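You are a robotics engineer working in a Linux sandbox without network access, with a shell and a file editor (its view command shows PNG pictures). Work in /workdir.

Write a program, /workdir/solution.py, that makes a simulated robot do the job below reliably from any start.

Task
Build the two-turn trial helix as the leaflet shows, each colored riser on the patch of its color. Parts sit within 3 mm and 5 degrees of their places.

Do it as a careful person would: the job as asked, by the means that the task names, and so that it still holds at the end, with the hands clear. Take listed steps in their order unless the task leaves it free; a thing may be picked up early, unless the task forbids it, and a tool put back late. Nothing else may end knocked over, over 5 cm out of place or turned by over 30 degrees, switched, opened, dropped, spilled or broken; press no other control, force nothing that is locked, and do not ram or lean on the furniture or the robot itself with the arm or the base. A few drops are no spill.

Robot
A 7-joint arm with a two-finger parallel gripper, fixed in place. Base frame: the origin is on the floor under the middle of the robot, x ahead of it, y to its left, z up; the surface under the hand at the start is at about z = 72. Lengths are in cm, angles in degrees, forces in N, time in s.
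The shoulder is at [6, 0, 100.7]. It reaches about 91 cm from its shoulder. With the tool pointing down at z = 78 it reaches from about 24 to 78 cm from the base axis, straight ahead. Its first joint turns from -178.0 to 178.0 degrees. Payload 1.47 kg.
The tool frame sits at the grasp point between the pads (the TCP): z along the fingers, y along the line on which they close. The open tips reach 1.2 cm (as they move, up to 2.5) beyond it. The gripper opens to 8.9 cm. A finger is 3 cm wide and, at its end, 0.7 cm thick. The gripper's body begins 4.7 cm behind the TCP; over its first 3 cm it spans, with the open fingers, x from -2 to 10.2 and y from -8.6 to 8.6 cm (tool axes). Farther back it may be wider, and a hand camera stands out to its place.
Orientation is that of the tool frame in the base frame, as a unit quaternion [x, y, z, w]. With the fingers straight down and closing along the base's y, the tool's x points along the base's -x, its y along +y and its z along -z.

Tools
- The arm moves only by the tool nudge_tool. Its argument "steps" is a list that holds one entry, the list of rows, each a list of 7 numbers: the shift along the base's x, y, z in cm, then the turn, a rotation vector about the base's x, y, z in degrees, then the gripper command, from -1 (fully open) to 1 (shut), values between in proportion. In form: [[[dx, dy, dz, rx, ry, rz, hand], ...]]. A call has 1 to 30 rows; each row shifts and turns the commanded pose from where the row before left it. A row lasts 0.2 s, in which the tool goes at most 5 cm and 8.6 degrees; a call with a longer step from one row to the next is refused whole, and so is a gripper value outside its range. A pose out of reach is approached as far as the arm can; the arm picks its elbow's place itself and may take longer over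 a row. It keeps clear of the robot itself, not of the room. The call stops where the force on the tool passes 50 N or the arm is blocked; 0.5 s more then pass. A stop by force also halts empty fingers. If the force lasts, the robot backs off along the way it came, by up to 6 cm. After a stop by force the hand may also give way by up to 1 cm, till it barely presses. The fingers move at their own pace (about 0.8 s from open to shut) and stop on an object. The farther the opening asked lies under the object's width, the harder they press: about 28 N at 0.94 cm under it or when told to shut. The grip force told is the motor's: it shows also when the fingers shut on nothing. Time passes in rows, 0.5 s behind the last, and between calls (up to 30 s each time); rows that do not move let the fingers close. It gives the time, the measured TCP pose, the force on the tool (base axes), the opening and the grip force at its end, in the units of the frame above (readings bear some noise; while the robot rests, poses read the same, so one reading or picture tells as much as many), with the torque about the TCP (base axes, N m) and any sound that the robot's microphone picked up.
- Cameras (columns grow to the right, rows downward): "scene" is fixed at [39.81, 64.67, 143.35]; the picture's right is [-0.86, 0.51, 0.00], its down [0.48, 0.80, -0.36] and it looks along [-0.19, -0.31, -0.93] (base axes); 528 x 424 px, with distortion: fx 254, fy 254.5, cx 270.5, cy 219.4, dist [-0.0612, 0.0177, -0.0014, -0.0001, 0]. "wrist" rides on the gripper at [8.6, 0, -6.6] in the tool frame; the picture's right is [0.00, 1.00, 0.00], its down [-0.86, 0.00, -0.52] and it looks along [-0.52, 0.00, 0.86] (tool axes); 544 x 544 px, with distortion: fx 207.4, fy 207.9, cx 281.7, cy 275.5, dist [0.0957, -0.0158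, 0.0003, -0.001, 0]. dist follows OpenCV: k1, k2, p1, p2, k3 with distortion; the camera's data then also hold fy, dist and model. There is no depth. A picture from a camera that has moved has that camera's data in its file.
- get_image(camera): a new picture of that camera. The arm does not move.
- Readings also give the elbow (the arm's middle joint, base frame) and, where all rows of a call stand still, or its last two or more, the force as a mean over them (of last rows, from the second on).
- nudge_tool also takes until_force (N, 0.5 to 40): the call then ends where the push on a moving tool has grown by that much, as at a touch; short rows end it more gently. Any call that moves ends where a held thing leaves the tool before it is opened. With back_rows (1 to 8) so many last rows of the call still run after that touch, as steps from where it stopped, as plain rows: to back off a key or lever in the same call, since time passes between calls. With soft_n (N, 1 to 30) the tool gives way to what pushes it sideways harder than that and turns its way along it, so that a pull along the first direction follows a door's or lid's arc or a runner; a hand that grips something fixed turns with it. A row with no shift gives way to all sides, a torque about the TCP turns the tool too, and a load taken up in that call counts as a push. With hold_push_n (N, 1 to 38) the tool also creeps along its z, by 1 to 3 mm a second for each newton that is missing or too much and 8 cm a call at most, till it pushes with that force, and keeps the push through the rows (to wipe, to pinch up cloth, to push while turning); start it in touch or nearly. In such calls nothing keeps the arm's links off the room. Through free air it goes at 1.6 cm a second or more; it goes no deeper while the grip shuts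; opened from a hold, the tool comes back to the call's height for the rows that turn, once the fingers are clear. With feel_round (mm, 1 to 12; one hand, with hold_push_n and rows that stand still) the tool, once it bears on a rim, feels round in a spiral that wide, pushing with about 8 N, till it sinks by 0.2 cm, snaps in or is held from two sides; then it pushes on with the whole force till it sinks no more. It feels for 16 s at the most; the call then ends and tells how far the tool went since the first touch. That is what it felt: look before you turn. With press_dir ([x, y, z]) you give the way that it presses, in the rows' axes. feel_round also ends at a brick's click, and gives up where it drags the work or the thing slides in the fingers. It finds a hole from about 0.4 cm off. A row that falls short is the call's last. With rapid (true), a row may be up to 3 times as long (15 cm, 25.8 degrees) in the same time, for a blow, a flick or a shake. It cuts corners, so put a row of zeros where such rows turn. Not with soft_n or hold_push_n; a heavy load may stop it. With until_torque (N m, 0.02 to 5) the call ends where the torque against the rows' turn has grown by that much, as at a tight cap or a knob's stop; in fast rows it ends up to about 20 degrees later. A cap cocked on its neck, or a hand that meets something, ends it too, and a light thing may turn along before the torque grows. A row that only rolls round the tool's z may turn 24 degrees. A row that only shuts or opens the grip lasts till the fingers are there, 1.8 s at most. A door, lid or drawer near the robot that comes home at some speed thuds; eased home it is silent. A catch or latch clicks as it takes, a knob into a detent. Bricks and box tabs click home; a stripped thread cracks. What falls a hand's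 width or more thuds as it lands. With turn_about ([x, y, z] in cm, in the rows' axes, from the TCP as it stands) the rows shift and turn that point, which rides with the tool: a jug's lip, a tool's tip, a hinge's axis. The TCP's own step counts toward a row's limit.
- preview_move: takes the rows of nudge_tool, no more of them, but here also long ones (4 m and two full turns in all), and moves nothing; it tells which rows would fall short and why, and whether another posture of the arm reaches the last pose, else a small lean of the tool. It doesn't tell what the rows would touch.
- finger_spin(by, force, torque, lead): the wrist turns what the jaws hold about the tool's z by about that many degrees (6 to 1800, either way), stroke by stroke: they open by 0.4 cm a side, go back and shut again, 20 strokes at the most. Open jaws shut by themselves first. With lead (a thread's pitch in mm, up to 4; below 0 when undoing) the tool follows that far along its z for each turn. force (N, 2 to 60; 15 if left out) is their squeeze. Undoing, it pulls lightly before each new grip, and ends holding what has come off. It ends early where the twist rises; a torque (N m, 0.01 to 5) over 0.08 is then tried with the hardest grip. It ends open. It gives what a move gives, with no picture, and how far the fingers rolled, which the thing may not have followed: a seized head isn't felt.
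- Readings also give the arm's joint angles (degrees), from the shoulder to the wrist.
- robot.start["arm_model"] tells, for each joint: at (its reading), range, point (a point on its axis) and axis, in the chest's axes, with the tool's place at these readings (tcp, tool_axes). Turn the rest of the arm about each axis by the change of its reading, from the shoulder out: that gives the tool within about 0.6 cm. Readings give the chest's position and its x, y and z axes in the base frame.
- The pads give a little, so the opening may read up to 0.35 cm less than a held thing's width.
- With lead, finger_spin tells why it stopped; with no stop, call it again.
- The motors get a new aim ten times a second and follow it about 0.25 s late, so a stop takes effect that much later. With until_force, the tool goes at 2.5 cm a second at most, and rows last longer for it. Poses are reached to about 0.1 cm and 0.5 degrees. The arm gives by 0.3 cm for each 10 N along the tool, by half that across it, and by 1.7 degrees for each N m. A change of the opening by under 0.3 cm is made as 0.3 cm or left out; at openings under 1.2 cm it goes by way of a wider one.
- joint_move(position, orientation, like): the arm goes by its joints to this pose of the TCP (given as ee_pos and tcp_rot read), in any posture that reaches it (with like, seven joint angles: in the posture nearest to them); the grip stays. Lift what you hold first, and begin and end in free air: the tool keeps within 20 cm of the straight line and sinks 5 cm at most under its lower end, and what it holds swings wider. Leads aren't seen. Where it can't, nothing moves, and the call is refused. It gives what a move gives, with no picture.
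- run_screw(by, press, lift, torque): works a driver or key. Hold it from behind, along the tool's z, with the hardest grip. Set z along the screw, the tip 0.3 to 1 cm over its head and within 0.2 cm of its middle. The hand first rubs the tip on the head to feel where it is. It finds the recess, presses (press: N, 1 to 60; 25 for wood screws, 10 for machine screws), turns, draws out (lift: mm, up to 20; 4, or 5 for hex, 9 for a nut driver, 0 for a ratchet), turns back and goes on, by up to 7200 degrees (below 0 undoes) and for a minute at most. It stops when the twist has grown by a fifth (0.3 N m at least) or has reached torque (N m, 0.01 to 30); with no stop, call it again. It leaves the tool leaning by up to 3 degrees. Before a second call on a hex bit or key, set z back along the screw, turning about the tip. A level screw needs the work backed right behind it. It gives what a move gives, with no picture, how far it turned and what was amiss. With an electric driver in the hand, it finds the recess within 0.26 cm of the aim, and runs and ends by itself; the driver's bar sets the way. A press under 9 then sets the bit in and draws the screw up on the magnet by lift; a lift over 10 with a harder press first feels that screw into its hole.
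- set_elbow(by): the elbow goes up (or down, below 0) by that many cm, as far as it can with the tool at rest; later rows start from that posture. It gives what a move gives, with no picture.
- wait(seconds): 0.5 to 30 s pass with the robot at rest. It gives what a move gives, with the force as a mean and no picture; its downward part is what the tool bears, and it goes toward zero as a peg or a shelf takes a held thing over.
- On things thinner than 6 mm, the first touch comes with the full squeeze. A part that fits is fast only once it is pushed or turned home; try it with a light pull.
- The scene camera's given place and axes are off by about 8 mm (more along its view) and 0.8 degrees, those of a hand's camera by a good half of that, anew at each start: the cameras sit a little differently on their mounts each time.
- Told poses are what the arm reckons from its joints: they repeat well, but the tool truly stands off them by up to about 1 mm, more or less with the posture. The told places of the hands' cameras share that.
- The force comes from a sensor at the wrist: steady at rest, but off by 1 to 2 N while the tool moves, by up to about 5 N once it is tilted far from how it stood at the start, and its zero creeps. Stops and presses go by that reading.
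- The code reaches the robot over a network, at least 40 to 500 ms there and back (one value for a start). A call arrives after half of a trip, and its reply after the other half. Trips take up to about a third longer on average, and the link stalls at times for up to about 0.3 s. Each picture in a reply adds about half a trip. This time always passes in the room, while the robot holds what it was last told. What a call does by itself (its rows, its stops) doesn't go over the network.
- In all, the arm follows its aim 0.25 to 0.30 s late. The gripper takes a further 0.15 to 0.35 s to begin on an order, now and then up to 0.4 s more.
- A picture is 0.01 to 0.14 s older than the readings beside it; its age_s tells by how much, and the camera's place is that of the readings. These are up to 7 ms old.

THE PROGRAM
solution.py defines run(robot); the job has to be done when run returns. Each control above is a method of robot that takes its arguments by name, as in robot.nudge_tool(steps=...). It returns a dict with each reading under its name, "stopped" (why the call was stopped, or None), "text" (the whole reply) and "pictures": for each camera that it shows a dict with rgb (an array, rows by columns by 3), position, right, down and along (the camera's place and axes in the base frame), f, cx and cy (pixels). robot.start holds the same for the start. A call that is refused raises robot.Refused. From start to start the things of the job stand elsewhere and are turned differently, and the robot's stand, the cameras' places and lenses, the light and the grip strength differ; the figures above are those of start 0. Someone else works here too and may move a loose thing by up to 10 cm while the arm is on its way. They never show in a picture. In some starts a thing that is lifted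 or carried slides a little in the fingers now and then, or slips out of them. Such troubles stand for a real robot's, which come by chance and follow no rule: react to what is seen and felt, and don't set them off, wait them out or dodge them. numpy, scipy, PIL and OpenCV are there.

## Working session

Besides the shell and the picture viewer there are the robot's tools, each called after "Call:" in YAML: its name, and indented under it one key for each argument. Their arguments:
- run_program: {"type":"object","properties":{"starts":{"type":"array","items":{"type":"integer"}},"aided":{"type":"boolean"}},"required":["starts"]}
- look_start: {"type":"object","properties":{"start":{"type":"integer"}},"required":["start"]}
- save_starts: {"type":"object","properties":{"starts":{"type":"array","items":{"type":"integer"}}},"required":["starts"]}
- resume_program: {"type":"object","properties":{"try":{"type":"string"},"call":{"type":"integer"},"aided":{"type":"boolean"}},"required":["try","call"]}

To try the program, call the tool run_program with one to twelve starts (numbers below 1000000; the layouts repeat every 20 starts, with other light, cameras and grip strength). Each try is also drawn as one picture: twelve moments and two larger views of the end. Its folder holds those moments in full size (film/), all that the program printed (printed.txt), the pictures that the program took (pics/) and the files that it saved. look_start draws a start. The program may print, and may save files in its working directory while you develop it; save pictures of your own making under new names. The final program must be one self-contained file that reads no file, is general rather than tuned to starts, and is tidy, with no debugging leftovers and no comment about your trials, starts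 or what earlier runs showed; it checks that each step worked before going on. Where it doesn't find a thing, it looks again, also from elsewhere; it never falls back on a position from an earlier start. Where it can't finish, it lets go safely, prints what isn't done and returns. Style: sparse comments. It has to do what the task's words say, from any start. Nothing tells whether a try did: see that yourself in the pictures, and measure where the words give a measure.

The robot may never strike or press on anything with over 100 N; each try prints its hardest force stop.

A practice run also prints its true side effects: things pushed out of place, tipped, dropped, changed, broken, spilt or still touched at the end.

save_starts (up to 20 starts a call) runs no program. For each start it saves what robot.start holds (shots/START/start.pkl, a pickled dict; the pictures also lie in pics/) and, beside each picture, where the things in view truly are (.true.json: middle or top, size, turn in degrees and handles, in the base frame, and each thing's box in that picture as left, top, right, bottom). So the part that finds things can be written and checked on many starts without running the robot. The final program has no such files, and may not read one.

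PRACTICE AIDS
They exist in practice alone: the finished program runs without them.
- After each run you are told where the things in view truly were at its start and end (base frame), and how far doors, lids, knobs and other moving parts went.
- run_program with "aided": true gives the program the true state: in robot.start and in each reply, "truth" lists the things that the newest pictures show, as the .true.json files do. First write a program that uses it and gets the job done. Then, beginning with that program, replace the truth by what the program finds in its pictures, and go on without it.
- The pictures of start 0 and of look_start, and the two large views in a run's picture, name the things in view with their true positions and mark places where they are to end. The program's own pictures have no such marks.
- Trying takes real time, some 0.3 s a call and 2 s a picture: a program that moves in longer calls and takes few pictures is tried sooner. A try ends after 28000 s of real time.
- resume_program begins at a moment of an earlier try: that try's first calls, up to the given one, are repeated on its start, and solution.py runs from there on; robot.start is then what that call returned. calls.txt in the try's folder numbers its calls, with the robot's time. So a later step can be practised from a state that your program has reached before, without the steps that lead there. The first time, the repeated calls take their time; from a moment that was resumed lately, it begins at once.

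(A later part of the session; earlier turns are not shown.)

```bash
cd /workdir && cat src/c_arm.py src/d_holds.py
```

```text
# ---------------------------------------------------------------- the arm

SHOULDER = np.array([6.0, 0.0, 100.7])
LONGEST_STRETCH, LEAST_DISTANCE = 63.6, 21.0
CAMERA_MOUNT = pose(8.65, 0, -6.645, yaw=90, roll=-31.15)


class Setback(Exception):
    """A step didn't go as meant and has to be tried again."""


class Impasse(Exception):
    """The job can't be finished."""


def to_wrist(tool):
    return tool[..., :3, 3] - 24.7 * tool[..., :3, 2] - SHOULDER


def stretch(tool):
    """The distance from the shoulder to the wrist joint that a tool pose needs."""
    line, axis = to_wrist(tool), tool[..., :3, 2]
    return np.hypot(np.linalg.norm(np.cross(line, axis), axis=-1) - 7.6, (line * axis).sum(-1))


def azimuth(tool):
    line = to_wrist(tool)
    return np.degrees(np.arctan2(line[..., 1], line[..., 0]))


def wrist_roll(tool):
    return wrap(azimuth(tool) - heading(tool @ DOWN) - 180)


def distance_out(tool):
    return np.linalg.norm(to_wrist(tool)[..., :2], axis=-1)


def within_reach(tool, least=LEAST_DISTANCE):
    outward = unit(to_wrist(tool) * (1, 1, 0))
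    tool = pose(*outward * max(0.0, least - distance_out(tool))) @ tool
    while stretch(tool) > LONGEST_STRETCH + 0.3 and distance_out(tool) > least:
        tool = pose(*-0.2 * outward) @ tool
    return tool


def above(tool, body, obstacles, margin):
    """The tool pose, raised until the points that ride on it are over the obstacles."""
    points = carry(tool, body)
    return raised(tool, max(0.0, (obstacles.near(tool[:3, 3], 22).tops(points) - points[:, 2]).max() + margin))


def backed(tool, distance):
    """The tool drawn back along the steepest line that keeps the pads in their planes."""
    return pose(*distance * unit(UP - tool[2, 1] * tool[:3, 1])) @ tool


def blend(A, B, share):
    T = twist([0, 0, 0, *turn_between(A, B) * share]) @ A
    T[:3, 3] = A[:3, 3] + share * (B[:3, 3] - A[:3, 3])
    return T


def eased(distance, angle):
    """The shares of a move that its rows reach, with a soft start and end."""
    shares = np.linspace(0, 1, int(max(distance / 3.0, angle / 5.5)) + 3)[1:]
    return shares * shares * (3 - 2 * shares)


def straight(A, B):
    return [blend(A, B, s) for s in eased(gap(A, B), np.linalg.norm(turn_between(A, B)))]


class Arm:
    """Moves the tool. `at` is its pose as the last picture told it, with the moves since then added."""

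    def __init__(self, robot):
        self.robot, self.asked, self.gripped = robot, FULL_OPENING, None
        self.bias, self.mount_error = np.eye(4), np.eye(4)
        self.note(robot.start)
        mount = inv(self.at) @ camera_pose(robot.start["pictures"]["wrist"])
        self.mount = CAMERA_MOUNT if close(mount, CAMERA_MOUNT, 0.25, 0.6) else mount

    def note(self, reply):
        self.reading = pose(*reply["ee_pos"])
        self.reading[:3, :3] = Rotation.from_quat(reply["tcp_rot"]).as_matrix()
        self.at = self.bias @ self.reading
        self.opening, self.joints = reply["grip_width"], reply["joint angles"]
        if self.gripped and self.opening < self.gripped - 0.6:
            self.gripped = None
            raise Setback("the part has slipped out of the fingers")

    def view_of(self, picture):
        told = camera_pose(picture)
        self.at = told @ inv(self.mount)
        self.bias = pose(*(self.at - self.reading)[:3, 3])
        return View(picture, told @ self.mount_error, self.at, self.opening)

    def look(self):
        return self.view_of(self.robot.get_image(camera="wrist")["pictures"]["wrist"])

    def follow(self, poses, **options):
        """Runs through the poses with the present grip; False if the robot stopped or fell short."""
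        hand, rows = float(np.clip(1 - 2 * self.asked / FULL_OPENING, -1, 1)), []
        for A, B in itertools.pairwise([self.at, *poses]):
            turn = turn_between(A, B)
            pieces = int(max(gap(A, B) / 4.9, np.linalg.norm(turn) / 8.5)) + 1
            rows += [[*map(float, np.r_[B[:3, 3] - A[:3, 3], turn] / pieces), hand]] * pieces
        for first in range(0, len(rows), 30):
            reply = self.robot.nudge_tool(steps=[rows[first:first + 30]], **options)
            self.note(reply)
            if reply["stopped"] or "out of reach" in reply["text"]:
                return False
        if close(self.at, poses[-1], 0.4, 1.5) and "feel_round" not in options:
            self.at = poses[-1]
        return True

    def glide(self, poses):
        if not self.follow(poses) and not close(self.at, poses[-1], 0.4, 1.5):
            raise Setback("the arm did not get to its aim")

    def move(self, target):
        if not close(self.at, target, 0.01, 0.05):
            self.glide(straight(self.at, target))

    def back_off(self):
        self.follow(straight(self.at, within_reach(backed(self.at, 4))))

    def straighten(self):
        """Brings the elbow back over the arm's line; it drifts sideways as the tool travels."""
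        if abs(self.joints[2]) > 15:
            bend = self.joints[3]
            stoop = 86 - np.degrees(np.arctan2(to_wrist(self.at)[2], distance_out(self.at))) - bend / 2
            like = np.array([azimuth(self.at), stoop, 0, bend, 0, 180 - stoop - bend, self.roll()])
            sag = (np.abs(like - self.joints).max() / 24) ** 2
            if sag > 1.2:
                self.follow(straight(self.at, within_reach(raised(self.at, min(sag, 8)))))
            with contextlib.suppress(self.robot.Refused):
                self.note(self.robot.joint_move(
                    position=self.reading[:3, 3].tolist(), like=like.tolist(),
                    orientation=Rotation.from_matrix(self.reading[:3, :3]).as_quat().tolist()))

    def roll(self):
        return self.joints[6] + wrap(wrist_roll(self.at) - self.joints[6])

    def feel(self, target, step, force):
        """Goes toward the target in short rows; False if it met something first."""
        count = int(gap(self.at, target) / step) + 1
        return self.follow([blend(self.at, target, (i + 1) / count) for i in range(count)], until_force=force)

    def feel_round(self):
        self.follow([self.at] * 3, hold_push_n=8, feel_round=4, press_dir=[0, 0, -1])

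    def grip(self, opening):
        self.asked, self.gripped = opening, None
        self.follow([self.at] * 2)

    def swing(self, target):
        """Legs of poses from here to the target that turn the wrist the way its range allows."""
        rolls = [r for r in wrist_roll(target) + np.array([-360, 0, 360]) if abs(r) < 184]
        sweep = wrap(azimuth(target) - azimuth(self.at))
        turn = sweep + self.roll() - min(rolls, key=lambda r: abs(r - self.roll()))
        unturned = twist([0, 0, 0, 0, 0, -turn]) @ target
        unturned[:3, 3] = target[:3, 3]
        tilt = np.linalg.norm(turn_between(self.at, unturned))

        def on_way(share):
            T = blend(self.at, unturned, share)
            T[:3, :3] = pose(yaw=turn * share)[:3, :3] @ T[:3, :3]
            return T

        count = int(abs(sweep) / 40) + 1
        shares = eased(gap(self.at, target) / count, np.hypot(turn, tilt) / count)
        return [[on_way((leg + share) / count) for share in shares] for leg in range(count)]

    def travel(self, target, obstacles, load=Solids(), descend=True):
        """Goes to the target over everything on the way. A load, given in the tool's frame, is kept low."""
        body = Solids.join([hand_solids(self.opening), CAMERA_SOLIDS, load]).skin(2.0)
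        least = min(30.0, distance_out(self.at), distance_out(target))
        legs = [[within_reach(T, least) for T in leg] for leg in self.swing(target)]
        path = [self.at, *itertools.chain(*legs)]
        steps = [np.linalg.norm(carry(A, body) - carry(B, body), axis=1).max() for A, B in itertools.pairwise(path)]
        slope, margins = 0.0, np.full(len(path), 3.5)
        if len(load.frames):
            slope, margins = 0.6, np.minimum(margins, 0.6 + np.maximum([0, *steps], [*steps, 0]))
        clear = np.array([above(T, body, obstacles.widened(m), 2)[:3, 3] for T, m in zip(path, margins)])

        def lifted(T):
            height = (clear[:, 2] - slope * np.maximum(0, np.linalg.norm(clear[:, :2] - T[:2, 3], axis=1) - 1)).max()
            return within_reach(raised(T, height - T[2, 3]), least)

        self.move(lifted(self.at))
        for leg in legs:
            self.straighten()
            self.glide([lifted(T) for T in leg])
        if descend:
            self.straighten()
            self.move(target)


# ---------------------------------------------------------------- ways to hold a part and to move it

PLAYS = [(0, 1.1), (0.2, 0.56)]
TILTS = range(-48, 49, 8)
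PAD = np.array([(x, 0, -z) for x in np.linspace(-1.35, 1.35, 10) for z in np.arange(0.15, 2.4, 0.3)])

# The ways that a part can lie, each with a cost for how far that is from upright.
ATTITUDES = [(0, pose()), (14, pose(roll=90)), (14, pose(roll=-90)), (18, pose(pitch=90)), (18, pose(pitch=-90)),
             (30, pose(roll=180))]


class Move:
    """A hold, and where it brings the part: let go at `target`, the part comes to lie at `rest`."""

    def __init__(self, cost, tool, width, target, rest=None):
        self.cost, self.tool, self.width, self.target, self.rest = cost, tool, width, target, rest


def tipped(flip, slant, tilt, depth):
    """The fingertips' pose in a frame on a part's face, in which z leaves the face and the pads close along y."""
    beyond = depth - 0.25 + 2.05 * np.sin(np.radians(abs(slant)))
    return pose(z=-0.25, yaw=flip) @ DOWN @ pose(roll=slant) @ pose(pitch=tilt) @ pose(z=beyond)


def arc_holds():
    """Holds across an arc's deck, down to a pinch with the pads' corners over a rail."""
    for flip, tilt in itertools.product((0, 180), TILTS):
        corner = 0.25 + (0.6 - 1.5 * np.sin(np.radians(abs(tilt)))) / np.cos(np.radians(tilt))
        for shallow, depth in [(0, 1.2), (0.4, 0.9), (1.8, 0.6)] + [(2.2, corner)] * (abs(tilt) > 10):
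            pad = carry(tipped(flip, 0, tilt, depth), PAD)
            centred = pose(x=-pad[np.abs(pad[:, 2] + 0.25) < 0.3, 0].mean())
            for slant in (0, -7, 7, -14, 14):
                tips = centred @ tipped(flip, slant, tilt, depth)
                for angle in range(-40, 41, 5):
                    spot = pose(*on_arc(RADIUS - 0.05, angle), yaw=angle + 90)
                    yield shallow + abs(slant) / 7 + abs(angle) / 10, spot @ tips, 4.1


def block_holds(shape):
    """Holds from all six sides of a riser, an arch or a block, where both pads bear well."""
    depths = [(0, 1.05), (0.4, 0.8), (1.5, 0.55)] if shape.size < 3 else [(0, 1.8), (0.3, 1.3), (0.6, 0.9)]
    ways = [(shallow, tipped(flip, 0, tilt, depth)) for flip in (0, 180) for tilt in TILTS for shallow, depth in depths]
    pads = np.array([carry(tips, PAD) for _, tips in ways]).reshape(-1, 3)
    for (_, face), quarter in itertools.product(ATTITUDES, (0, 90)):
        frame = pose(z=shape.half[2]) @ face @ pose(yaw=quarter)
        along, across, out = np.abs(shape.half @ frame[:3, :3])
        spans = [(2.5 * (across > 3), 0, 2 * across)] + [(3, -3, 1.3), (3, 3, 1.3)] * bool(shape is ARCH and across > 3)
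        for x in np.linspace(-1, 1, 7) * max(along - 0.6, min(along + 0.35, 2.0)):
            for cost, y, width in spans:
                spot = frame @ pose(x, y, out)
                bearing = [shape.solids.distances(carry(spot, pads + (0, side * (width / 2 - 0.2), 0))) < 0
                           for side in (-1, 1)]
                for (shallow, tips), area in zip(ways, 0.09 * np.reshape(bearing, (2, len(ways), -1)).sum(2).min(0)):
                    if area > 0.5:
                        yield cost + shallow + abs(x) / min(along, 2) + 2 * max(0, 1.2 - area), spot @ tips, width


@functools.cache
def holds(shape):
    """All holds of a shape as costs, tool poses in its frame and widths; the plainer ones cost less."""
    costs, tips, widths = zip(*(arc_holds() if shape is ARC else block_holds(shape)))
    tools = np.array(tips)
    tools[:, :3, 3] -= tip_reach(widths)[:, None] * tools[:, :3, 2]
    return np.array(costs), tools, widths


def doubt(part, move):
    """Makes the holds that are like one that failed dearer."""
    tools = holds(part.shape)[1]
    unlike = ((tools - move.tool)[:, :3] ** 2).sum(1) @ (3, 3, 3, 0.2)
    part.doubts = part.doubts + 3 * np.exp(-unlike)


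@functools.cache
def hand_points(width, play):
    hand = hand_solids(width + play).moved(pose(z=tip_reach(width) - tip_reach(width + play)))
    tips = np.arange(len(hand.frames)) < 4
    return hand.only(tips).skin(0.55), Solids.join([hand.only(~tips), CAMERA_SOLIDS]).skin(1.1)


def lean_cost(angle):
    return np.where(angle < 57, angle / 30 + (angle / 34) ** 2, np.inf)


def strain(tools):
    """The cost of tool poses for the arm, infinite out of reach."""
    reach, roll = np.maximum(stretch(tools), stretch(raised(tools, 4))), np.abs(wrist_roll(tools))
    angle = lean(tools @ DOWN)
    cost = lean_cost(angle) + np.maximum(0, reach - 62) * 0.7 + np.maximum(0, roll + angle / 3 - 150) * 0.08
    cost += np.maximum(0, LEAST_DISTANCE + 5 - distance_out(tools)) * 0.2 + roll * 0.001
    return np.where((reach > LONGEST_STRETCH) | (distance_out(tools) < LEAST_DISTANCE), np.inf, cost)


def crowding(tool, width, obstacles):
    """The cost of the room that the opened hand has there, infinite with none, and the opening for it."""
    obstacles, choices = obstacles.near(tool[:3, 3], 16), []
    for cost, play in PLAYS:
        tips, body = (carry(tool, points) for points in hand_points(width, play))
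        room = obstacles.near(tips.mean(0), 7).clearance(tips)
        if room > 0.08:
            room = min(room, obstacles.clearance(body) - 0.1)
        if room > 0.08 and obstacles.hide(backed(tool, 300)[:3, 3], np.vstack([tips, body])[::3]).any():
            room = 0
        choices.append((np.inf if room <= 0.08 else cost + 30 * max(0.0, 0.45 - room) ** 2, width + play))
        if room > 0.4:
            break
    return min(choices)


def taking_costs(part):
    costs, tools, _ = holds(part.shape)
    return costs + part.doubts + strain(part.at @ tools)


def moving_costs(part, goal):
    """What each hold costs the arm where the part is and at its goal, for each turn of the part there."""
    tools = holds(part.shape)[1]
    return taking_costs(part) + np.array([strain(goal @ turn @ tools) for turn in part.shape.turns])


def room_at(part, obstacles):
    """A function that tells the crowding of each hold at the part."""
    _, tools, widths = holds(part.shape)
    around = Solids.join([obstacles.near(part.middle, 30), part.solids])
    return functools.cache(lambda h: crowding(part.at @ tools[h], widths[h], around)[0])


def direct_move(part, goal, obstacles):
    """The best move that takes a part straight to a goal, or None."""
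    _, tools, widths = holds(part.shape)
    costs, room, chosen = moving_costs(part, goal), room_at(part, obstacles), None
    for t, h in zip(*np.unravel_index(np.argsort(costs, axis=None), costs.shape)):
        limit, target = chosen.cost if chosen else np.inf, goal @ part.shape.turns[t]
        if costs[t, h] >= limit:
            break
        if costs[t, h] + room(h) < limit:
            cost = costs[t, h] + room(h) + crowding(target @ tools[h], widths[h], obstacles)[0]
            if cost < limit:
                chosen = Move(cost, tools[h], widths[h], target)
    return chosen


def letting_go(shape, attitude, tool, width, slack):
    """The pose in which to let a part go so that it tips by `slack` into an attitude, and how far it falls."""
    axis = unit(np.cross((attitude @ tool)[:3, 2], UNDER))
    released = shape.grounded(twist([0, 0, 0, *axis * slack]) @ attitude)
    fall = max(0.0, 0.5 - carry(released @ tool, np.vstack(hand_points(width, PLAYS[0][1])))[:, 2].min())
    return raised(released, fall), fall


def stopover(part, rests, obstacles):
    """The best move that sets a part down, nearer to upright if it can, or None."""
    shape = part.shape
    _, tools, widths = holds(shape)
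    taking, room, options, chosen = taking_costs(part), room_at(part, obstacles), [], None
    for number, (penalty, attitude, _, prices) in enumerate(rests):
        half, angles = np.abs(attitude[:3, :3] @ shape.half), lean(attitude @ tools @ DOWN)
        steadiness = 0 if shape is ARC else np.degrees(np.arctan2(half[:2].min(), half[2]))
        for slack in (s for s in (0, 12, 22) if s <= 0.6 * steadiness):
            costs = taking + penalty + (slack / 15) ** 2
            bounds = costs + lean_cost(np.abs(angles - slack)) + prices.min()
            options += [(bounds[h], costs[h], h, slack, number) for h in np.flatnonzero(np.isfinite(bounds))]
    for bound, cost, h, slack, number in sorted(options):
        _, attitude, places, prices = rests[number]
        limit = chosen.cost - 0.7 if chosen else np.inf
        if bound >= limit:
            break
        if bound + room(h) >= limit:
            continue
        released, fall = letting_go(shape, attitude, tools[h], widths[h], slack)
        costs = cost + room(h) + 2 * fall + prices + strain(places @ released @ tools[h])
        for k in np.argsort(costs)[:8] if fall < 1.2 else ():
            if costs[k] < limit:
                total = costs[k] + crowding(places[k] @ released @ tools[h], widths[h], obstacles)[0]
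                if total < limit:
                    limit = total
                    chosen = Move(total, tools[h], widths[h], places[k] @ released, places[k] @ attitude)
    return chosen
```

```bash
cd /workdir && cat src/e_bench.py
```

```text
# ---------------------------------------------------------------- what is on the table

FOUND, GONE = 0.5, 0.36
SHAPES = [ARC, *RISERS, ARCH, BUMPER, FEEDER]
VIEWING_HAND = Solids.join([hand_solids(FULL_OPENING), CAMERA_SOLIDS]).skin(2.0)


class Bench:
    """Keeps track of the board, the racks and the parts."""

    def __init__(self, arm):
        self.arm, self.board, self.parts, self.slots = arm, None, [], []
        self.table, self.not_found = pose(z=TABLE_Z), 0

    @property
    def centre(self):
        """The frame in the middle between the racks."""
        slots = inv(self.table) @ np.array(self.slots or [self.table @ pose(x=13)])
        return self.table @ pose(x=slots[:, 0, 3].mean(), yaw=heading(slots).mean())

    def loose(self, shape=None):
        return [p for p in self.parts if p.step is None and shape in (None, p.shape)]

    def built(self):
        return [p for p in self.parts if p.step is not None]

    def open_steps(self):
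        return sorted(set(range(len(STEPS))) - {p.step for p in self.built()})

    def missing(self, shape=None):
        return sum(shape in (None, s) for s, _ in STEPS) - sum(shape in (None, p.shape) for p in self.parts)

    def solids(self, *without):
        return Solids.join([p.solids for p in self.parts if p not in without])

    def obstacles(self, *without):
        fixed = [Solids.box((-150, 150), (-150, 150), (-3, 0)).moved(self.table)]
        if self.board is not None:
            fixed += [BOARD.solids.moved(self.board), LEAFLET.moved(self.centre)]
        return Solids.join([*fixed, self.solids(*without), *[RACK_SLOT.moved(T) for T in self.slots]])

    def surroundings(self, *without):
        return Solids.join([self.obstacles(*without), WALLS.moved(self.centre)])

    def look_from(self, tool, least=LEAST_DISTANCE):
        self.arm.asked, obstacles = FULL_OPENING, self.obstacles()
        tool = above(within_reach(tool, least), VIEWING_HAND, obstacles.widened(1.0), 1.0)
        self.arm.travel(within_reach(tool, least), obstacles)
        return self.arm.look()

    def look_down(self, x, y, turn=0.0, height=19.0, tilt=8.0):
        """A picture with the camera over a point of the table's frame."""
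        tool = self.table @ pose(x, y, height, turn + 180) @ DOWN @ pose(pitch=tilt) @ pose(x=-8.6)
        with contextlib.suppress(Setback):
            return self.look_from(tool, 30)
        self.arm.back_off()
        return self.arm.look()

    def set_table(self, board):
        """The table's frame: under the board's middle, x along its edge that leads away from the robot."""
        away = np.degrees(np.arctan2(board[1, 3], board[0, 3]))
        yaw = away + (heading(board) - away) % 90 - 45
        self.table = pose(*board[:2, 3], board[2, 3] - BOARD_THICKNESS, yaw)

    def look_at_board(self):
        return [self.look_down(2, 0, -90, 14, 0), self.look_down(0, 0, 90, 14, 25),
                self.look_down(4, 0, 0, 12, 15), self.look_down(6, 4, 0, 20, -10)]

    def find_board(self, views):
        """Finds the board, and gives the pictures that show it from near."""
        level = TABLE_Z + BOARD_THICKNESS
        for turn in (-50, 50, 0, None):
            frame = pose(*self.arm.at[:2, 3], level)
            for rough in itertools.islice(propose(BOARD, views, frame, (60, 60)), 1):
                self.set_table(rough)
                near = self.look_at_board()
                for guess in itertools.islice(propose(BOARD, near, pose(*rough[:3, 3]), (12, 12)), 1):
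                    if self.calibrate(guess, near):
                        return near
            if turn is not None:
                self.table = pose(z=TABLE_Z, yaw=azimuth(self.arm.at) + turn)
                views = [*views, self.look_down(50, 0, height=29)]
        raise Impasse("the baseboard was not found")

    def calibrate(self, guess, views):
        """Fits the board together with how the wrist camera truly sits on its mount."""
        def place(x, view):
            return view.camera @ inv(twist(x[6:])) @ inv(view.camera) @ guess @ twist(x[:6])

        spread = (1, 1, 0.5, 0.3, 0.3, 3, 0.5, 0.5, 0.5, 0.7, 0.7, 0.7)
        x, score, _ = fit(BOARD.edges, views, place, spread, lambda T, view: Solids(), 0, (14, 10, 7))
        if score > FOUND:
            self.board = levelled(guess @ twist(x[:6]))
            self.set_table(self.board)
            self.arm.mount_error = self.arm.mount_error @ twist(x[6:])
            for view in views:
                view.camera = view.camera @ twist(x[6:])
        return score > FOUND

    def fit_board(self, views, point, motion=np.eye(4), looseness=1):
        """How far the board has moved with what is built on it, by the edges around a point."""
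        members = [Part(BOARD, self.board), *self.built()]
        edges = np.concatenate([moved_edges(p.at, p.shape.edges) for p in members])
        edges = edges[np.linalg.norm(edges[:, :2] - point[:2], axis=1) < 22]
        pivot = pose(*point)
        blockers = Solids.join([self.solids(*members), self.solids(*self.loose()).moved(motion)]).grown(-0.03)

        def place(x, view=None):
            return motion @ pivot @ twist(x) @ inv(pivot)

        spread = (0.2 * looseness, 0.2 * looseness, 0.1, 0.03, 0.03, 0.5 * looseness)
        x, score, count = fit(edges, views, place, spread, lambda T, view: blockers, 8 + 4 * looseness)
        return Sighting(levelled(place(x) @ self.board) @ inv(self.board), score, count)

    def align(self, views, point):
        """Follows the board, which slides a little when it is pushed; False if it isn't near its place."""
        found = self.fit_board(views, point)
        if found.score < FOUND:
            found = best(found, self.fit_board(views, point, looseness=4))
        if found.score > GONE:
            self.shift(found.at)
        return found.score > GONE

    def shift(self, motion):
        self.board = motion @ self.board
        for part in self.built():
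            part.at = motion @ part.at

    def relocate(self):
        """Looks for the board again within a hand's width of its place."""
        views, point = self.look_at_board(), self.board[:3, 3]
        motions = [pose(x, y) for x, y in itertools.product(np.arange(-10, 11, 2.5), repeat=2) if np.hypot(x, y) < 11]
        motions += [T @ inv(self.board) for T in itertools.islice(propose(BOARD, views, pose(*point), (12, 12)), 1)]
        found = best(*(self.fit_board(views[:2], point, motion, 5) for motion in motions))
        if found.score > GONE:
            self.shift(found.at)
            self.align(views, self.board[:3, 3])

    def discover(self, shape, views):
        """Adds the missing parts of a shape that the views show standing upright."""
        rest = 1.1 if shape is ARC else BOARD_THICKNESS if shape in RISERS else 0.4
        guesses = propose(shape, views, self.table @ pose(-2, 0, rest), (28, 58))
        fresh = (guess for guess in guesses if self.solids().clearance(Part(shape, guess).middle[None]) > 0.4)
        for guess in itertools.islice(fresh, self.missing(shape) + 18):
            near = best_views(views, carry(guess, (0, 0, shape.top)), 4)
            if near and self.missing(shape):
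                found = settle(shape, guess, near, self.solids().near(guess[:3, 3], 15))
                if found.score > FOUND and found.count > 70 and not taken(shape, found.at, self.obstacles()):
                    self.parts.append(Part(shape, found.at))

    def find_slots(self):
        arcs = [levelled(p.at) for p in self.loose(ARC)]
        for A, B in itertools.permutations(arcs, 2):
            x, y, _ = (inv(A) @ B)[:3, 3]
            if abs(y) < 1 and abs(abs(x) - RACK_PITCH) < 1 and all(gap(A, slot) > 3 for slot in self.slots):
                self.slots.append(raised(A, self.table[2, 3] + 1.2 - A[2, 3]))

    def look_over(self, ahead=0, spacing=20):
        points = [(-9, 0), (-9, -1), (-9, -2), *[(11, k) for k in range(-2, 3)], (-9, 2), (-9, 1)]
        return [self.look_down(x + ahead, k * spacing, tilt=14 + 0.7 * x) for x, k in points]

    def survey(self, views):
        for shape in filter(self.missing, SHAPES):
            self.discover(shape, views)
            self.find_slots()

    def recognise(self, views, frame):
        """Adds the missing parts that lie around the frame in any attitude."""
        for shape in SHAPES:
            while self.missing(shape):
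                known = self.obstacles().near(frame[:3, 3], 36)
                found = best_attitude(shape, sweep(shape, views, known, frame, 16), views, known)
                if found.score < 0.58 or found.count < 150:
                    break
                self.parts.append(Part(shape, found.at, strayed=True))
                for number in self.open_steps():
                    self.adopt(self.parts[-1], number)

    def adopt(self, part, number):
        """Counts a part as built if it sits in a step's place."""
        shape, home = STEPS[number]
        for turn in shape.turns if shape is part.shape else ():
            off = inv(self.board @ home @ turn) @ part.at
            if np.linalg.norm(off[:3, 3]) < 0.3 and max(lean(off), abs(heading(off))) < 4.5:
                part.at, part.step, part.home = raised(levelled(part.at), -off[2, 3]), number, home @ turn
        return part.step == number

    def review(self, views, parts):
        """Forgets those of the parts that the views don't show in their places, and gives them."""
        gone = []
        for part in parts:
            near, others = best_views(views, part.middle, 3), self.solids(part)
            distance = min((np.linalg.norm(part.middle - view.camera[:3, 3]) for view in near), default=99)
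            if distance < 28:
                found = track(part.shape, part.at, near, others, (0.15, 0.15, 0.05, 0.7, 0.7, 1.5), 8)
                score = found.score * tint(part.shape, found.at, near, others)
                if found.count > 0.3 * len(near) * len(part.shape.edges):
                    if score < GONE:
                        gone.append(part)
                    elif score > 0.7 and distance < 21 and part.step is None:
                        part.at = found.at
        self.parts = [p for p in self.parts if p not in gone]
        return gone

    def search(self, point):
        """Looks around a point for the missing parts, and for those that they may have knocked out of place."""
        x, y, _ = carry(inv(self.table), point)
        views = [self.look_down(min(x + dx, 18), np.clip(y + dy, -45, 45), tilt=np.clip(16 - 2 * dx, 0, 32))
                 for dx, dy in ((0, 0), (-8, -6), (2, -10), (10, 0), (2, 10), (-8, 6))]
        if np.hypot(x, y) < 26:
            self.align(views, self.board[:3, 3])
        self.recognise(views, self.table @ pose(x, y))
        gone = self.review(views, self.parts)
        if gone:
            self.recognise(views, self.table @ pose(x, y))
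        for part in gone:
            if part.step in self.open_steps() and self.missing(part.shape):
                self.parts.append(part)
        return gone

    def hunt(self, point, wanted, rows=(-16, 4), spacing=22):
        """Searches around a point and then farther and farther from it, as long as wanted() holds."""
        places = carry(self.centre, [(x, y, 0) for x in rows for y in range(-44, 47, spacing)])
        for place in [point, *sorted(places, key=lambda place: np.linalg.norm(place - point))]:
            if wanted():
                self.search(place)
        self.not_found = self.missing()

    def rests(self, part):
        """Free places for a part: for each attitude its cost, its pose on a level frame, frames and their costs."""
        shape, cell, centre = part.shape, 0.5, self.centre
        helix = [s.solids.moved(self.board @ home) for s, home in STEPS]
        solids = Solids.join([self.obstacles(part), *helix])
        xs, ys = np.meshgrid(np.arange(-23, 14, cell), np.arange(-52, 52, cell), indexing="ij")
        points = carry(centre, np.stack([xs, ys, 0 * xs], -1))
        points[..., 2] = heights = np.array([solids.tops(row) for row in points], np.float32)

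        def price(at):
            out, way = (np.linalg.norm((at - other)[..., :2], axis=-1) for other in (SHOULDER, part.middle))
            return np.maximum(0, np.abs(out - 46) - 10) * 0.3 + way / 40 + 10 * ((way < 7) & (lean(part.at) < 45))

        prices = price(points) + 0.25 * np.maximum(0, -14 - xs)
        for span, weight in ((4.5, 0.6), (8, 0.25), (12, 0.1)):
            prices += weight * (maximum_filter(heights, int(2 * span / cell)) - heights)
        rests = []
        for penalty, turn in ATTITUDES[:1] if shape is ARC else ATTITUDES:
            attitude, places, costs = shape.grounded(turn), [], []
            for yaw in range(0, 360, 30):
                outline = np.zeros((49, 49), np.uint8)
                outline[tuple(np.round(carry(pose(yaw=yaw) @ attitude, shape.skin)[:, :2].T / cell + 24).astype(int))] = 1
                outline = cv2.dilate(outline, np.ones((5, 5)))
                flat = cv2.dilate(heights, outline, borderValue=999) - cv2.erode(heights, outline) < 0.05
                for _ in range(4):
                    if flat.any():
                        k = np.unravel_index(np.where(flat, prices, np.inf).argmin(), flat.shape)
                        places.append(pose(*points[k], heading(centre) + yaw))
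                        costs.append(prices[k])
                        flat &= np.linalg.norm(points - points[k], axis=2) > 9
            for slot in self.slots if shape is ARC else ():
                if Part(ARC, slot).under(self.solids(part).widened(0.8)) == 0:
                    places.append(slot @ inv(attitude))
                    costs.append(price(slot[:3, 3]))
            if places:
                rests.append((penalty, attitude, np.array(places), np.array(costs)))
        return rests
```

```bash
cd /workdir && cat src/f_job.py
```

```text
# ---------------------------------------------------------------- building

MOST_TRIES = 14


class Builder:
    def __init__(self, robot):
        self.robot, self.arm = robot, Arm(robot)
        self.bench = Bench(self.arm)
        self.held = self.width = self.in_hand = self.origin = self.lost_at = None
        self.board_lost = False

    def prepare(self):
        bench, scene, wrist = self.bench, *(self.robot.start["pictures"][name] for name in ("scene", "wrist"))
        near = bench.find_board([View(scene, camera_pose(scene)), self.arm.view_of(wrist)])
        views = bench.look_over()
        bench.calibrate(bench.board, near + views)
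        bench.survey(views)
        if bench.missing():
            bench.survey(bench.look_over(-5, 16))
        bench.hunt(bench.board[:3, 3], bench.missing)

    def ranked(self, number):
        """The loose parts that suit a step, best first; arcs are shared out so that far ones stay reachable."""
        bench = self.bench
        shape, home = STEPS[number]
        parts = bench.loose(shape)
        moves = [direct_move(p, bench.board @ home, bench.surroundings(p)) for p in parts]
        costs = np.array([move.cost if move else 40.0 for move in moves])
        later = [bench.board @ place for s, place in STEPS[number + 1:] if s is ARC]
        if shape is ARC and parts:
            table = [costs] + [[min(moving_costs(p, goal).min(), 30) for p in parts] for goal in later]
            costs[linear_sum_assignment(np.array(table[:len(parts)]))[1][0]] -= 50
        costs += [200 * (p.under(bench.solids(p)) > 0.03) - 100 * p.strayed for p in parts]
        return [parts[i] for i in np.argsort(costs)]

    def plan(self, part, goal):
        """The next move of a part on its way to a goal, or out of the way if it has none."""
        bench = self.bench
        around = bench.surroundings(part)
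        direct = None if goal is None else direct_move(part, goal, around)
        if direct and (lean(part.at) < 40 or direct.cost < 8):
            return direct
        return stopover(part, bench.rests(part), around) or direct

    def choices(self, number):
        """What might be moved next for a step, as parts with their goals, best first."""
        bench = self.bench
        shape, home = STEPS[number]
        goal, suited = bench.board @ home, self.ranked(number)

        def nearest(place):
            skin = carry(place.at, shape.skin)
            distances = {p: p.solids.clearance(skin) - 5 * place.under(p.solids) for p in bench.loose()}
            return sorted((p for p in distances if p is not place and distances[p] < 7), key=distances.get)

        def with_goals(parts):
            return [(p, goal if p.shape is shape else None) for p in parts]

        seat = Part(shape, goal)
        intruders = [p for p in nearest(seat) if seat.under(p.solids.widened(0.3)) > 0]
        if not direct_move(seat, goal, bench.surroundings(*[p for p in suited if p in intruders])):
            intruders = nearest(seat)
        covers = [p for p in nearest(suited[0]) if suited[0].under(p.solids) > 0.03]
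        return with_goals([*intruders, *covers, *suited, *[q for p in suited for q in nearest(p)]])

    def inspect(self, part, tool):
        """Measures a part from two places over a pose of the tool, and checks what lies around it."""
        bench = self.bench
        views = [bench.look_from(raised(tool @ pose(x=-5), 7)), bench.look_from(raised(tool, 6))]
        found = settle(part.shape, part.at, views, bench.solids(part))
        if found.score < FOUND or taken(part.shape, found.at, bench.obstacles(part)):
            bench.parts.remove(part)
            gone = [part]
        else:
            part.at = found.at
            gone = bench.review(views, [p for p in bench.loose() if p is not part and gap(p.at, part.at) < 24])
        if gone:
            self.lost_at = gone[0].middle
            raise Setback(f"the {gone[0].shape.name} is no longer in its place")

    def pick(self, part, move):
        arm, tool = self.arm, part.at @ move.tool
        arm.asked = opening = crowding(tool, move.width, self.bench.surroundings())[1]
        if not close(arm.at, raised(tool, 6), 2.5, 10):
            arm.travel(within_reach(backed(tool, 5)), self.bench.obstacles())
        arm.move(within_reach(backed(tool, 5)))
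        arm.move(backed(tool, 3))
        if not arm.feel(tool, 0.3, 4):
            if gap(arm.at, tool) > 0.55:
                raise Setback(f"the fingers met something at the {part.shape.name}")
            arm.move(backed(arm.at, 0.15))
        arm.grip(max(0.0, move.width - 1.3))
        if abs(arm.opening + 0.1 - move.width) > 0.45:
            arm.grip(opening)
            raise Setback(f"the fingers missed the {part.shape.name}")
        self.held, self.width, self.in_hand = part, move.width, inv(arm.at) @ part.at
        self.origin, arm.gripped = arm.at, arm.opening
        arm.move(raised(arm.at, 2.5) if lean(part.at) < 5 else backed(arm.at, 2.5))

    @property
    def load(self):
        return self.held.shape.solids.moved(self.in_hand)

    def bring(self, tool):
        """Carries the held part to a pose of the tool, first away from the table's edge."""
        arm, centre, obstacles = self.arm, self.bench.centre, self.bench.obstacles(self.held)
        inward = -10 - (inv(centre) @ arm.at)[0, 3]
        if inward > 3 and gap(arm.at, tool) > 20:
            arm.travel(within_reach(pose(*inward * centre[:3, 0]) @ arm.at), obstacles, self.load, descend=False)
        arm.travel(tool, obstacles, self.load)

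    def see_held(self):
        """A picture in which the held part is measured anew."""
        part, view = self.held, self.arm.look()
        found = track_in_hand(part.shape, view.tool @ self.in_hand, view)
        if found.score < GONE:
            raise Setback(f"the {part.shape.name} is not in the fingers as it should be")
        part.at, self.in_hand = found.at, inv(view.tool) @ found.at
        return view

    def seat_of(self, shape, home, views):
        """Where a part's holes meet the pins that are to take them, as these truly stand."""
        bench = self.bench
        holes = carry(home, shape.holes)
        pins = carry(bench.board, holes)
        stands = [p for p in bench.built() if p.shape is ARCH or p.shape in RISERS]
        for hole, pin in zip(holes, pins):
            if hole[2] > 0.1:
                stand = min(stands, key=lambda p: np.linalg.norm(carry(p.home, (0, 0, p.shape.top)) - hole))
                found = track(stand.shape, stand.at, views, bench.solids(stand), (0.04, 0.04, 0.01, 0.1, 0.1, 0.5))
                at = found.at if found.score > FOUND else stand.at
                pin[:2] = carry(at @ inv(stand.home), hole)[:2]
        seat = bench.board @ home
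        if len(pins) == 2:
            (ax, ay), (bx, by) = np.diff(carry(seat, shape.holes), axis=0)[0, :2], np.diff(pins, axis=0)[0, :2]
            seat = seat @ pose(yaw=np.degrees(np.arctan2(ax * by - ay * bx, ax * bx + ay * by)))
        return pose(*(pins - carry(seat, shape.holes)).mean(0)) @ seat

    def hover(self, home, height, planned):
        """Brings the held part to a height over its pins and looks until it is in line; gives its seat."""
        arm, bench, part = self.arm, self.bench, self.held
        for _ in range(5):
            view = self.see_held()
            if not bench.align([view], (bench.board @ home)[:3, 3]):
                self.board_lost = True
                raise Setback("the baseboard is not where it was")
            seat = self.seat_of(part.shape, home, [view])
            tool = seat @ inv(self.in_hand)
            if not close(inv(self.in_hand), planned, 0.4, 6):
                if crowding(tool, self.width, bench.surroundings(part))[0] + strain(tool) == np.inf:
                    raise Setback(f"the {part.shape.name} has slid too far in the fingers")
            off = carry(raised(seat, height), part.shape.holes) - carry(part.at, part.shape.holes)
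            if np.abs(off[:, :2]).max() < 0.25 and np.abs(off[:, 2]).max() < 0.3 and lean(part.at) < 3:
                return seat
            level = raised(tool, height + max(0.0, -off[:, 2].max()))
            arm.glide(straight(arm.at, level) + straight(level, raised(tool, height)))
        raise Setback(f"the {part.shape.name} could not be brought in line")

    def insert(self, home, planned):
        arm, bench, part = self.arm, self.bench, self.held
        pin = part.shape.pin
        self.bring(raised(bench.board @ home, pin + 2.5) @ inv(self.in_hand))
        for _ in range(3):
            seat = self.hover(home, pin + 0.45, planned)
            tool = seat @ inv(self.in_hand)
            arm.move(raised(tool, pin + 0.3))
            for force in (5, 6):
                if arm.at[2, 3] - tool[2, 3] > 0.25:
                    arm.feel(raised(tool, -0.2), 0.1, force)
            if arm.at[2, 3] - tool[2, 3] > 0.25:
                arm.feel_round()
            self.see_held()
            if carry(inv(seat) @ part.at, part.shape.holes)[:, 2].sum() - part.shape.holes[:, 2].sum() < 0.45:
                return seat
            arm.move(raised(arm.at, tool[2, 3] + pin + 0.7 - arm.at[2, 3]))
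        raise Setback(f"the {part.shape.name} does not go onto its pins")

    def release(self):
        arm = self.arm
        arm.grip(crowding(arm.at, self.width, self.bench.surroundings(self.held))[1])
        self.held.at = arm.at @ self.in_hand
        self.held = None
        arm.move(within_reach(backed(arm.at, 6)))

    def set_down(self, tool):
        arm = self.arm
        self.bring(within_reach(raised(tool, 3)))
        arm.feel(raised(tool, -0.5), 0.2, 4)
        self.release()

    def confirm(self, part, number, seat):
        """Checks in a picture that the part sits in its place, and counts it as built."""
        bench = self.bench
        self.arm.grip(FULL_OPENING)
        view = self.arm.look()
        part.at, before = seat, bench.board
        bench.align([view], seat[:3, 3])
        part.at = bench.board @ inv(before) @ seat
        found = track(part.shape, part.at, [view], bench.solids(part), (0.05, 0.05, 0.05, 0.5, 0.5, 1))
        if found.score < 0.75:
            found = best(found, track(part.shape, part.at, [view], bench.solids(part), (0.2, 0.2, 0.2, 1, 1, 2), 12))
        part.at, part.strayed = found.at, True
        if found.score < FOUND or not bench.adopt(part, number):
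            raise Setback(f"the {part.shape.name} does not sit in its place")

    def advance(self, number):
        """Makes one move for a step: the part onto its pins, or a part to a place where it is of more use."""
        bench, shape = self.bench, STEPS[number][0]
        if not bench.loose(shape):
            bench.hunt(bench.board[:3, 3], lambda: bench.missing(shape) and not bench.loose(shape), (-12, 10), 15)
            if number not in bench.open_steps():
                return
            if not bench.loose(shape):
                raise Impasse(f"no loose {shape.name} was found")
        for part, goal in self.choices(number):
            move = self.plan(part, goal)
            if move:
                break
        else:
            self.lost_at = part.middle
            bench.parts.remove(part)
            raise Setback(f"there is no way to hold the {part.shape.name}")
        try:
            for _ in range(2):
                seen_from = part.at @ move.tool
                self.inspect(part, seen_from)
                if bench.adopt(part, number):
                    return
                again = self.plan(part, goal)
                if again is None:
                    raise Setback(f"there is no way to hold the {part.shape.name}")
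                move = again
                if close(part.at @ move.tool, seen_from, 3.5, 25):
                    break
            self.pick(part, move)
            if move.rest is None:
                seat = self.insert(inv(bench.board) @ move.target, move.tool)
                self.release()
                self.confirm(part, number, seat)
            else:
                self.set_down(move.target @ inv(self.in_hand))
                part.at, part.strayed, part.doubts = move.rest, goal is not None, 0.0
        except Setback:
            doubt(part, move)
            raise

    def recover(self):
        """After a setback: frees the hand, and looks for what is no longer where it was."""
        arm, bench = self.arm, self.bench
        if self.held and not arm.gripped:
            self.lost_at = carry(arm.at, self.in_hand[:3, 3])
            bench.parts.remove(self.held)
            self.held = None
        arm.back_off()
        if self.held:
            self.set_down(self.origin)
        if self.board_lost:
            bench.relocate()
            self.board_lost = False
        if self.lost_at is not None:
            bench.hunt(self.lost_at, lambda: bench.missing() > bench.not_found)
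            self.lost_at = None

    def work(self):
        """Works through the leaflet, then looks the helix over; gives up where a step fails too often."""
        bench, tries, upset = self.bench, collections.Counter(), False
        while True:
            number = min(bench.open_steps(), default=None)
            tries[number] += 1
            if tries[number] > MOST_TRIES:
                raise Impasse("one step has failed too often")
            try:
                if upset:
                    self.recover()
                    upset, number = False, min(bench.open_steps(), default=None)
                if number is not None:
                    self.advance(number)
                elif not bench.search(bench.board[:3, 3]) or not bench.open_steps():
                    return
            except (Setback, self.robot.Refused) as setback:
                print(f"Trying again: {setback}.")
                upset = True

    def finish(self):
        """Sets down what the hand still holds and lifts the hand clear."""
        arm = self.arm
        with contextlib.suppress(Setback, self.robot.Refused):
            if arm.gripped:
                arm.feel(raised(arm.at, self.bench.table[2, 3] + 2 - arm.at[2, 3]), 0.4, 4)
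                self.release()
        with contextlib.suppress(Setback, self.robot.Refused):
            arm.move(within_reach(raised(arm.at, max(0.0, TABLE_Z + 25 - arm.at[2, 3]))))


def run(robot):
    builder = Builder(robot)
    try:
        builder.prepare()
        builder.work()
    except (Impasse, Setback, robot.Refused) as reason:
        print(f"Stopped: {reason}.")
    builder.finish()
    undone = [f"{STEPS[n][0].name} (part {n + 1})" for n in builder.bench.open_steps()]
    print(f"Not built in: {', '.join(undone)}." if undone else "The helix is built.")
```

```bash
cd /workdir; cat mk.sh dbg.py an.py lg.sh; ls runs | tail -30; cat t_a.py
```

```text
#!/bin/sh
cd /workdir
if [ "$1" = final ]; then cat src/[a-z]_*.py > solution.py; else cat src/[a-z]_*.py dbg.py $1 > solution.py; fi
python3 -c "import ast;exec(open('solution.py').read())" && wc -l solution.py


# ================= dev only
import pickle as _pk, time as _tm, traceback as _tb
_LOG=[]; _SN=[]; _ST={'calls':0,'t':0,'t0':_tm.time()}
def _log(*a): _LOG.append(f"[{_ST['calls']:3d} {_ST['t']:5.0f}s] "+' '.join(str(x) for x in a))
def _f(v,n=2): return '('+' '.join(f'{x:.{n}f}' for x in np.ravel(v))+')'
def _d(A,B):
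    D=inv(A)@B; return _f(D[:3,3])+_f(Rotation.from_matrix(D[:3,:3]).as_rotvec(degrees=True),1)
class _Timeout(Exception): pass
_LIMIT=[2700]
def _nudge(r,k): return r.nudge_tool(**k)
class _Spy:
    def __init__(s,r): s.r=r; s.start=r.start; s.Refused=r.Refused
    def nudge_tool(s,**k):
        r=_nudge(s.r,k); _ST['calls']+=1; _ST['t']=r.get('time',0)
        if r['stopped'] or 'feel_round' in k or 'heard' in r['text'] or 'sound' in r['text']:
            _log('   nudge',len(k['steps'][0]),'F',_f(r['ft_force'],1),'w',r['grip_width'],'z',r['ee_pos'][2],(r['stopped'] or '').replace('the force on the tool changed by as much as was asked','touch').split('; the comm')[0][:110],r.get('sound',''))
        _SN.append(('nudge',_ST['calls'],k,{a:b for a,b in r.items() if a!='pictures'}))
        return r
    def get_image(s,**k):
        if _tm.time()-_ST['t0']>_LIMIT[0]: raise _Timeout()
        r=s.r.get_image(**k); _ST['calls']+=1
        b=_ST['b']
        _SN.append(('look',_ST['calls'],dict(cam=k['camera'],truth=r.get('truth'),board=b.bench.board,table=b.bench.table,slots=list(b.bench.slots),parts=[(p.shape.name,p.at,p.step,p is b.held) for p in b.bench.parts],in_hand=b.in_hand,mount=b.arm.mount,err=b.arm.mount_error,opening=b.arm.opening)))
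        return r
    def __getattr__(s,n):
        f=getattr(s.r,n)
        def g(**k):
            r=f(**k); _ST['calls']+=1; _SN.append((n,_ST['calls'],k,{a:b for a,b in r.items() if a!='pictures'}))
            if r['stopped']: _log('   ',n,r['stopped'])
            return r
        return g
def _wrap(owner,name,after=None,before=None):
    f=getattr(owner,name) if not isinstance(owner,dict) else owner[name]
    def g(*a,**k):
        c=before(*a,**k) if before else None
        try: r=f(*a,**k)
        except Setback as e:
            if not hasattr(e,'seen'): e.seen=1; _log('!!!',name,e)
            raise
        if after: after(r,c,*a,**k)
        return r
    if isinstance(owner,dict): owner[name]=g
    else: setattr(owner,name,g)
_G=globals()
def _tb_(s,T): return _f(carry(inv(s.table),T[:3,3] if T.ndim==2 else T),1)
_wrap(Builder,'__init__',lambda r,c,s,*a:_ST.update(b=s))
_wrap(Builder,'advance',None,lambda s,n:_log('=== step',n,STEPS[n][0].name))
_wrap(Bench,'calibrate',lambda r,c,s,*a:_log('calibrate',r,_d(np.eye(4),s.arm.mount_error),'board',_f(s.board[:3,3]) if r else ''))
_wrap(Bench,'survey',lambda r,c,s,*a:_log('survey: missing',[x.name for x in SHAPES if s.missing(x)],'slots',len(s.slots)))
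_wrap(Bench,'review',lambda r,c,s,*a:r and _log('  review gone',[(p.shape.name,p.step,_tb_(s,p.at)) for p in r]))
_wrap(Bench,'fit_board',lambda r,c,*a,**k:_ST.update(fb=r))
_wrap(Bench,'align',lambda r,c,s,v,p:_log('  align',r,'%.2f'%_ST['fb'].score,_f(carry(s.board@inv(c),p)-p),'%.2f'%(wrap(heading(s.board)-heading(c)))),lambda s,*a:s.board)
_wrap(_G,'settle',lambda r,c,*a,**k:_ST.update(settle=r))
_wrap(_G,'best_attitude',lambda r,c,shape,*a:_log('  RECOGNISE',shape.name,'%.2f/%d'%(r.score,r.count),_tb_(_ST['b'].bench,r.at@shape.centre),'up',_f(r.at[2,:3])))
_wrap(Builder,'inspect',lambda r,c,s,part,t:_log('  inspect %.2f'%_ST['settle'].score,_d(c,part.at),'lean %.1f'%lean(part.at),'at',_tb_(s.bench,part.at)),lambda s,part,t:part.at)
_wrap(Builder,'pick',None,lambda s,part,m:_log('  hold',part.shape.name[:6],'%.1f'%m.cost,_f(carry(m.tool,(0,0,tip_reach(m.width))),1),'leans %.0f %.0f'%(lean(part.at@m.tool@DOWN),lean(m.target@m.tool@DOWN)),'w %.1f'%m.width,'' if m.rest is None else 'PARK '+_tb_(s.bench,m.rest)+' lean %.0f -> %.0f'%(lean(m.target),lean(m.rest))))
_wrap(Builder,'pick',lambda r,c,s,*a:_log('  picked w',s.arm.opening))
_wrap(_G,'track_in_hand',lambda r,c,shape,g,v:_log('  in hand %.2f/%d'%(r.score,r.count),_d(g,r.at)))
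_wrap(Builder,'seat_of',lambda r,c,s,shape,home,v:_log('  seat vs nominal',_d(s.bench.board@home,r),'| part vs seat',_d(r,s.held.at) if s.held else ''))
_wrap(Builder,'insert',lambda r,c,s,*a:_log('  inserted',_d(r,s.arm.at@s.in_hand)))
def _conf(r,c,s,part,n,seat): _log('  confirm',_d(s.bench.board@part.home,_ST['last'].at),'%.2f/%d'%(_ST['last'].score,_ST['last'].count))
_wrap(_G,'track',lambda r,c,*a,**k:_ST.update(last=r))
_wrap(Builder,'confirm',_conf)
_wrap(Builder,'set_down',None,lambda s,t:_log('  set down'))
_wrap(Bench,'search',None,lambda s,p:_log('  search',_tb_(s,p)))
_wrap(Bench,'relocate',None,lambda s:_log('  relocate'))
for _n in ('hover','see_held','choices','release','recover'): _wrap(Builder,_n)
_run=run
def run(robot):
    try: _run(_Spy(robot))
    except Exception: _log(_tb.format_exc()); print(_tb.format_exc()[-600:])
    finally:
        b=_ST.get('b'); _log('open',b and b.bench.open_steps(),'real',round(_tm.time()-_ST['t0']),'cpu',round(_tm.process_time()))
        open('dbg.txt','w').write('\n'.join(_LOG)+'\n'); _pk.dump(_SN,open('dbg.pkl','wb'))
from dev import *
from lib import load
import os
def rundir(r): return glob.glob(f'/workdir/runs/{r}*')[0]
def snaps(r): return pickle.load(open(rundir(r)+'/dbg.pkl','rb'))
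def pic(r,c,S=None):
    S=S or snaps(r); k=[x[1] for x in S if x[0]=='look'].index(c)
    fs=sorted((f for f in glob.glob(rundir(r)+'/pics/*.png') if '/000_' not in f),key=lambda f:int(os.path.basename(f).split('_')[0]))
    return load(fs[k])
SH={s.name:s for s,_ in STEPS}
def viewat(r,c,S=None):
    S=S or snaps(r); s=[x for x in S if x[0]=='look' and x[1]==c][0][2]; p=pic(r,c,S); T=camera_pose(p)
    return View(p,T@s['err'],T@inv(s['mount']),s['opening']),s
def f(v,n=2): return '('+' '.join(f'{x:.{n}f}' for x in np.ravel(v))+')'
def dd(A,B):
    D=inv(A)@B; return f(D[:3,3])+f(Rotation.from_matrix(D[:3,:3]).as_rotvec(degrees=True),1)
#!/bin/sh
# condensed log
grep -v "align True\|seat vs\|in hand 0.[789]\|picked w" /workdir/runs/$1/dbg.txt | sed 's/roadbed //; s/stopped in row/row/; s/ *nudge//; s/  */ /g' | cut -c1-${2:-170}
012_start2
013_start0
013_start1
013_start2
014_start0
014_start14
014_start3
014_start9
015_start23
015_start24
015_start25
015_start26
015_start27
015_start28
015_start29
015_start30
015_start31
015_start36
016_start32
016_start33
016_start34
016_start35
016_start37
016_start38
016_start39
016_start40
016_start41
016_start42
016_start45
016_start51
from an import *
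for r in (23,24,25,26,27,28,29,30,31,36):
    S=snaps(f'015_start{r}'); prev=None; out=[]
    for x in S:
        if x[0]=='look': continue
        if x[0]=='nudge' and 'feel_round' in x[2]:
            d=np.array(x[3]['ee_pos'])-prev['ee_pos']; out.append(f(d,1)+'%.0fs'%(x[3]['time']-prev['time'])+('' if x[3]['stopped'] else '*'))
            if not x[3]['stopped']: T=x[3]['text']
        prev=x[3]
    print(r,*out)
print(T[:900])
```

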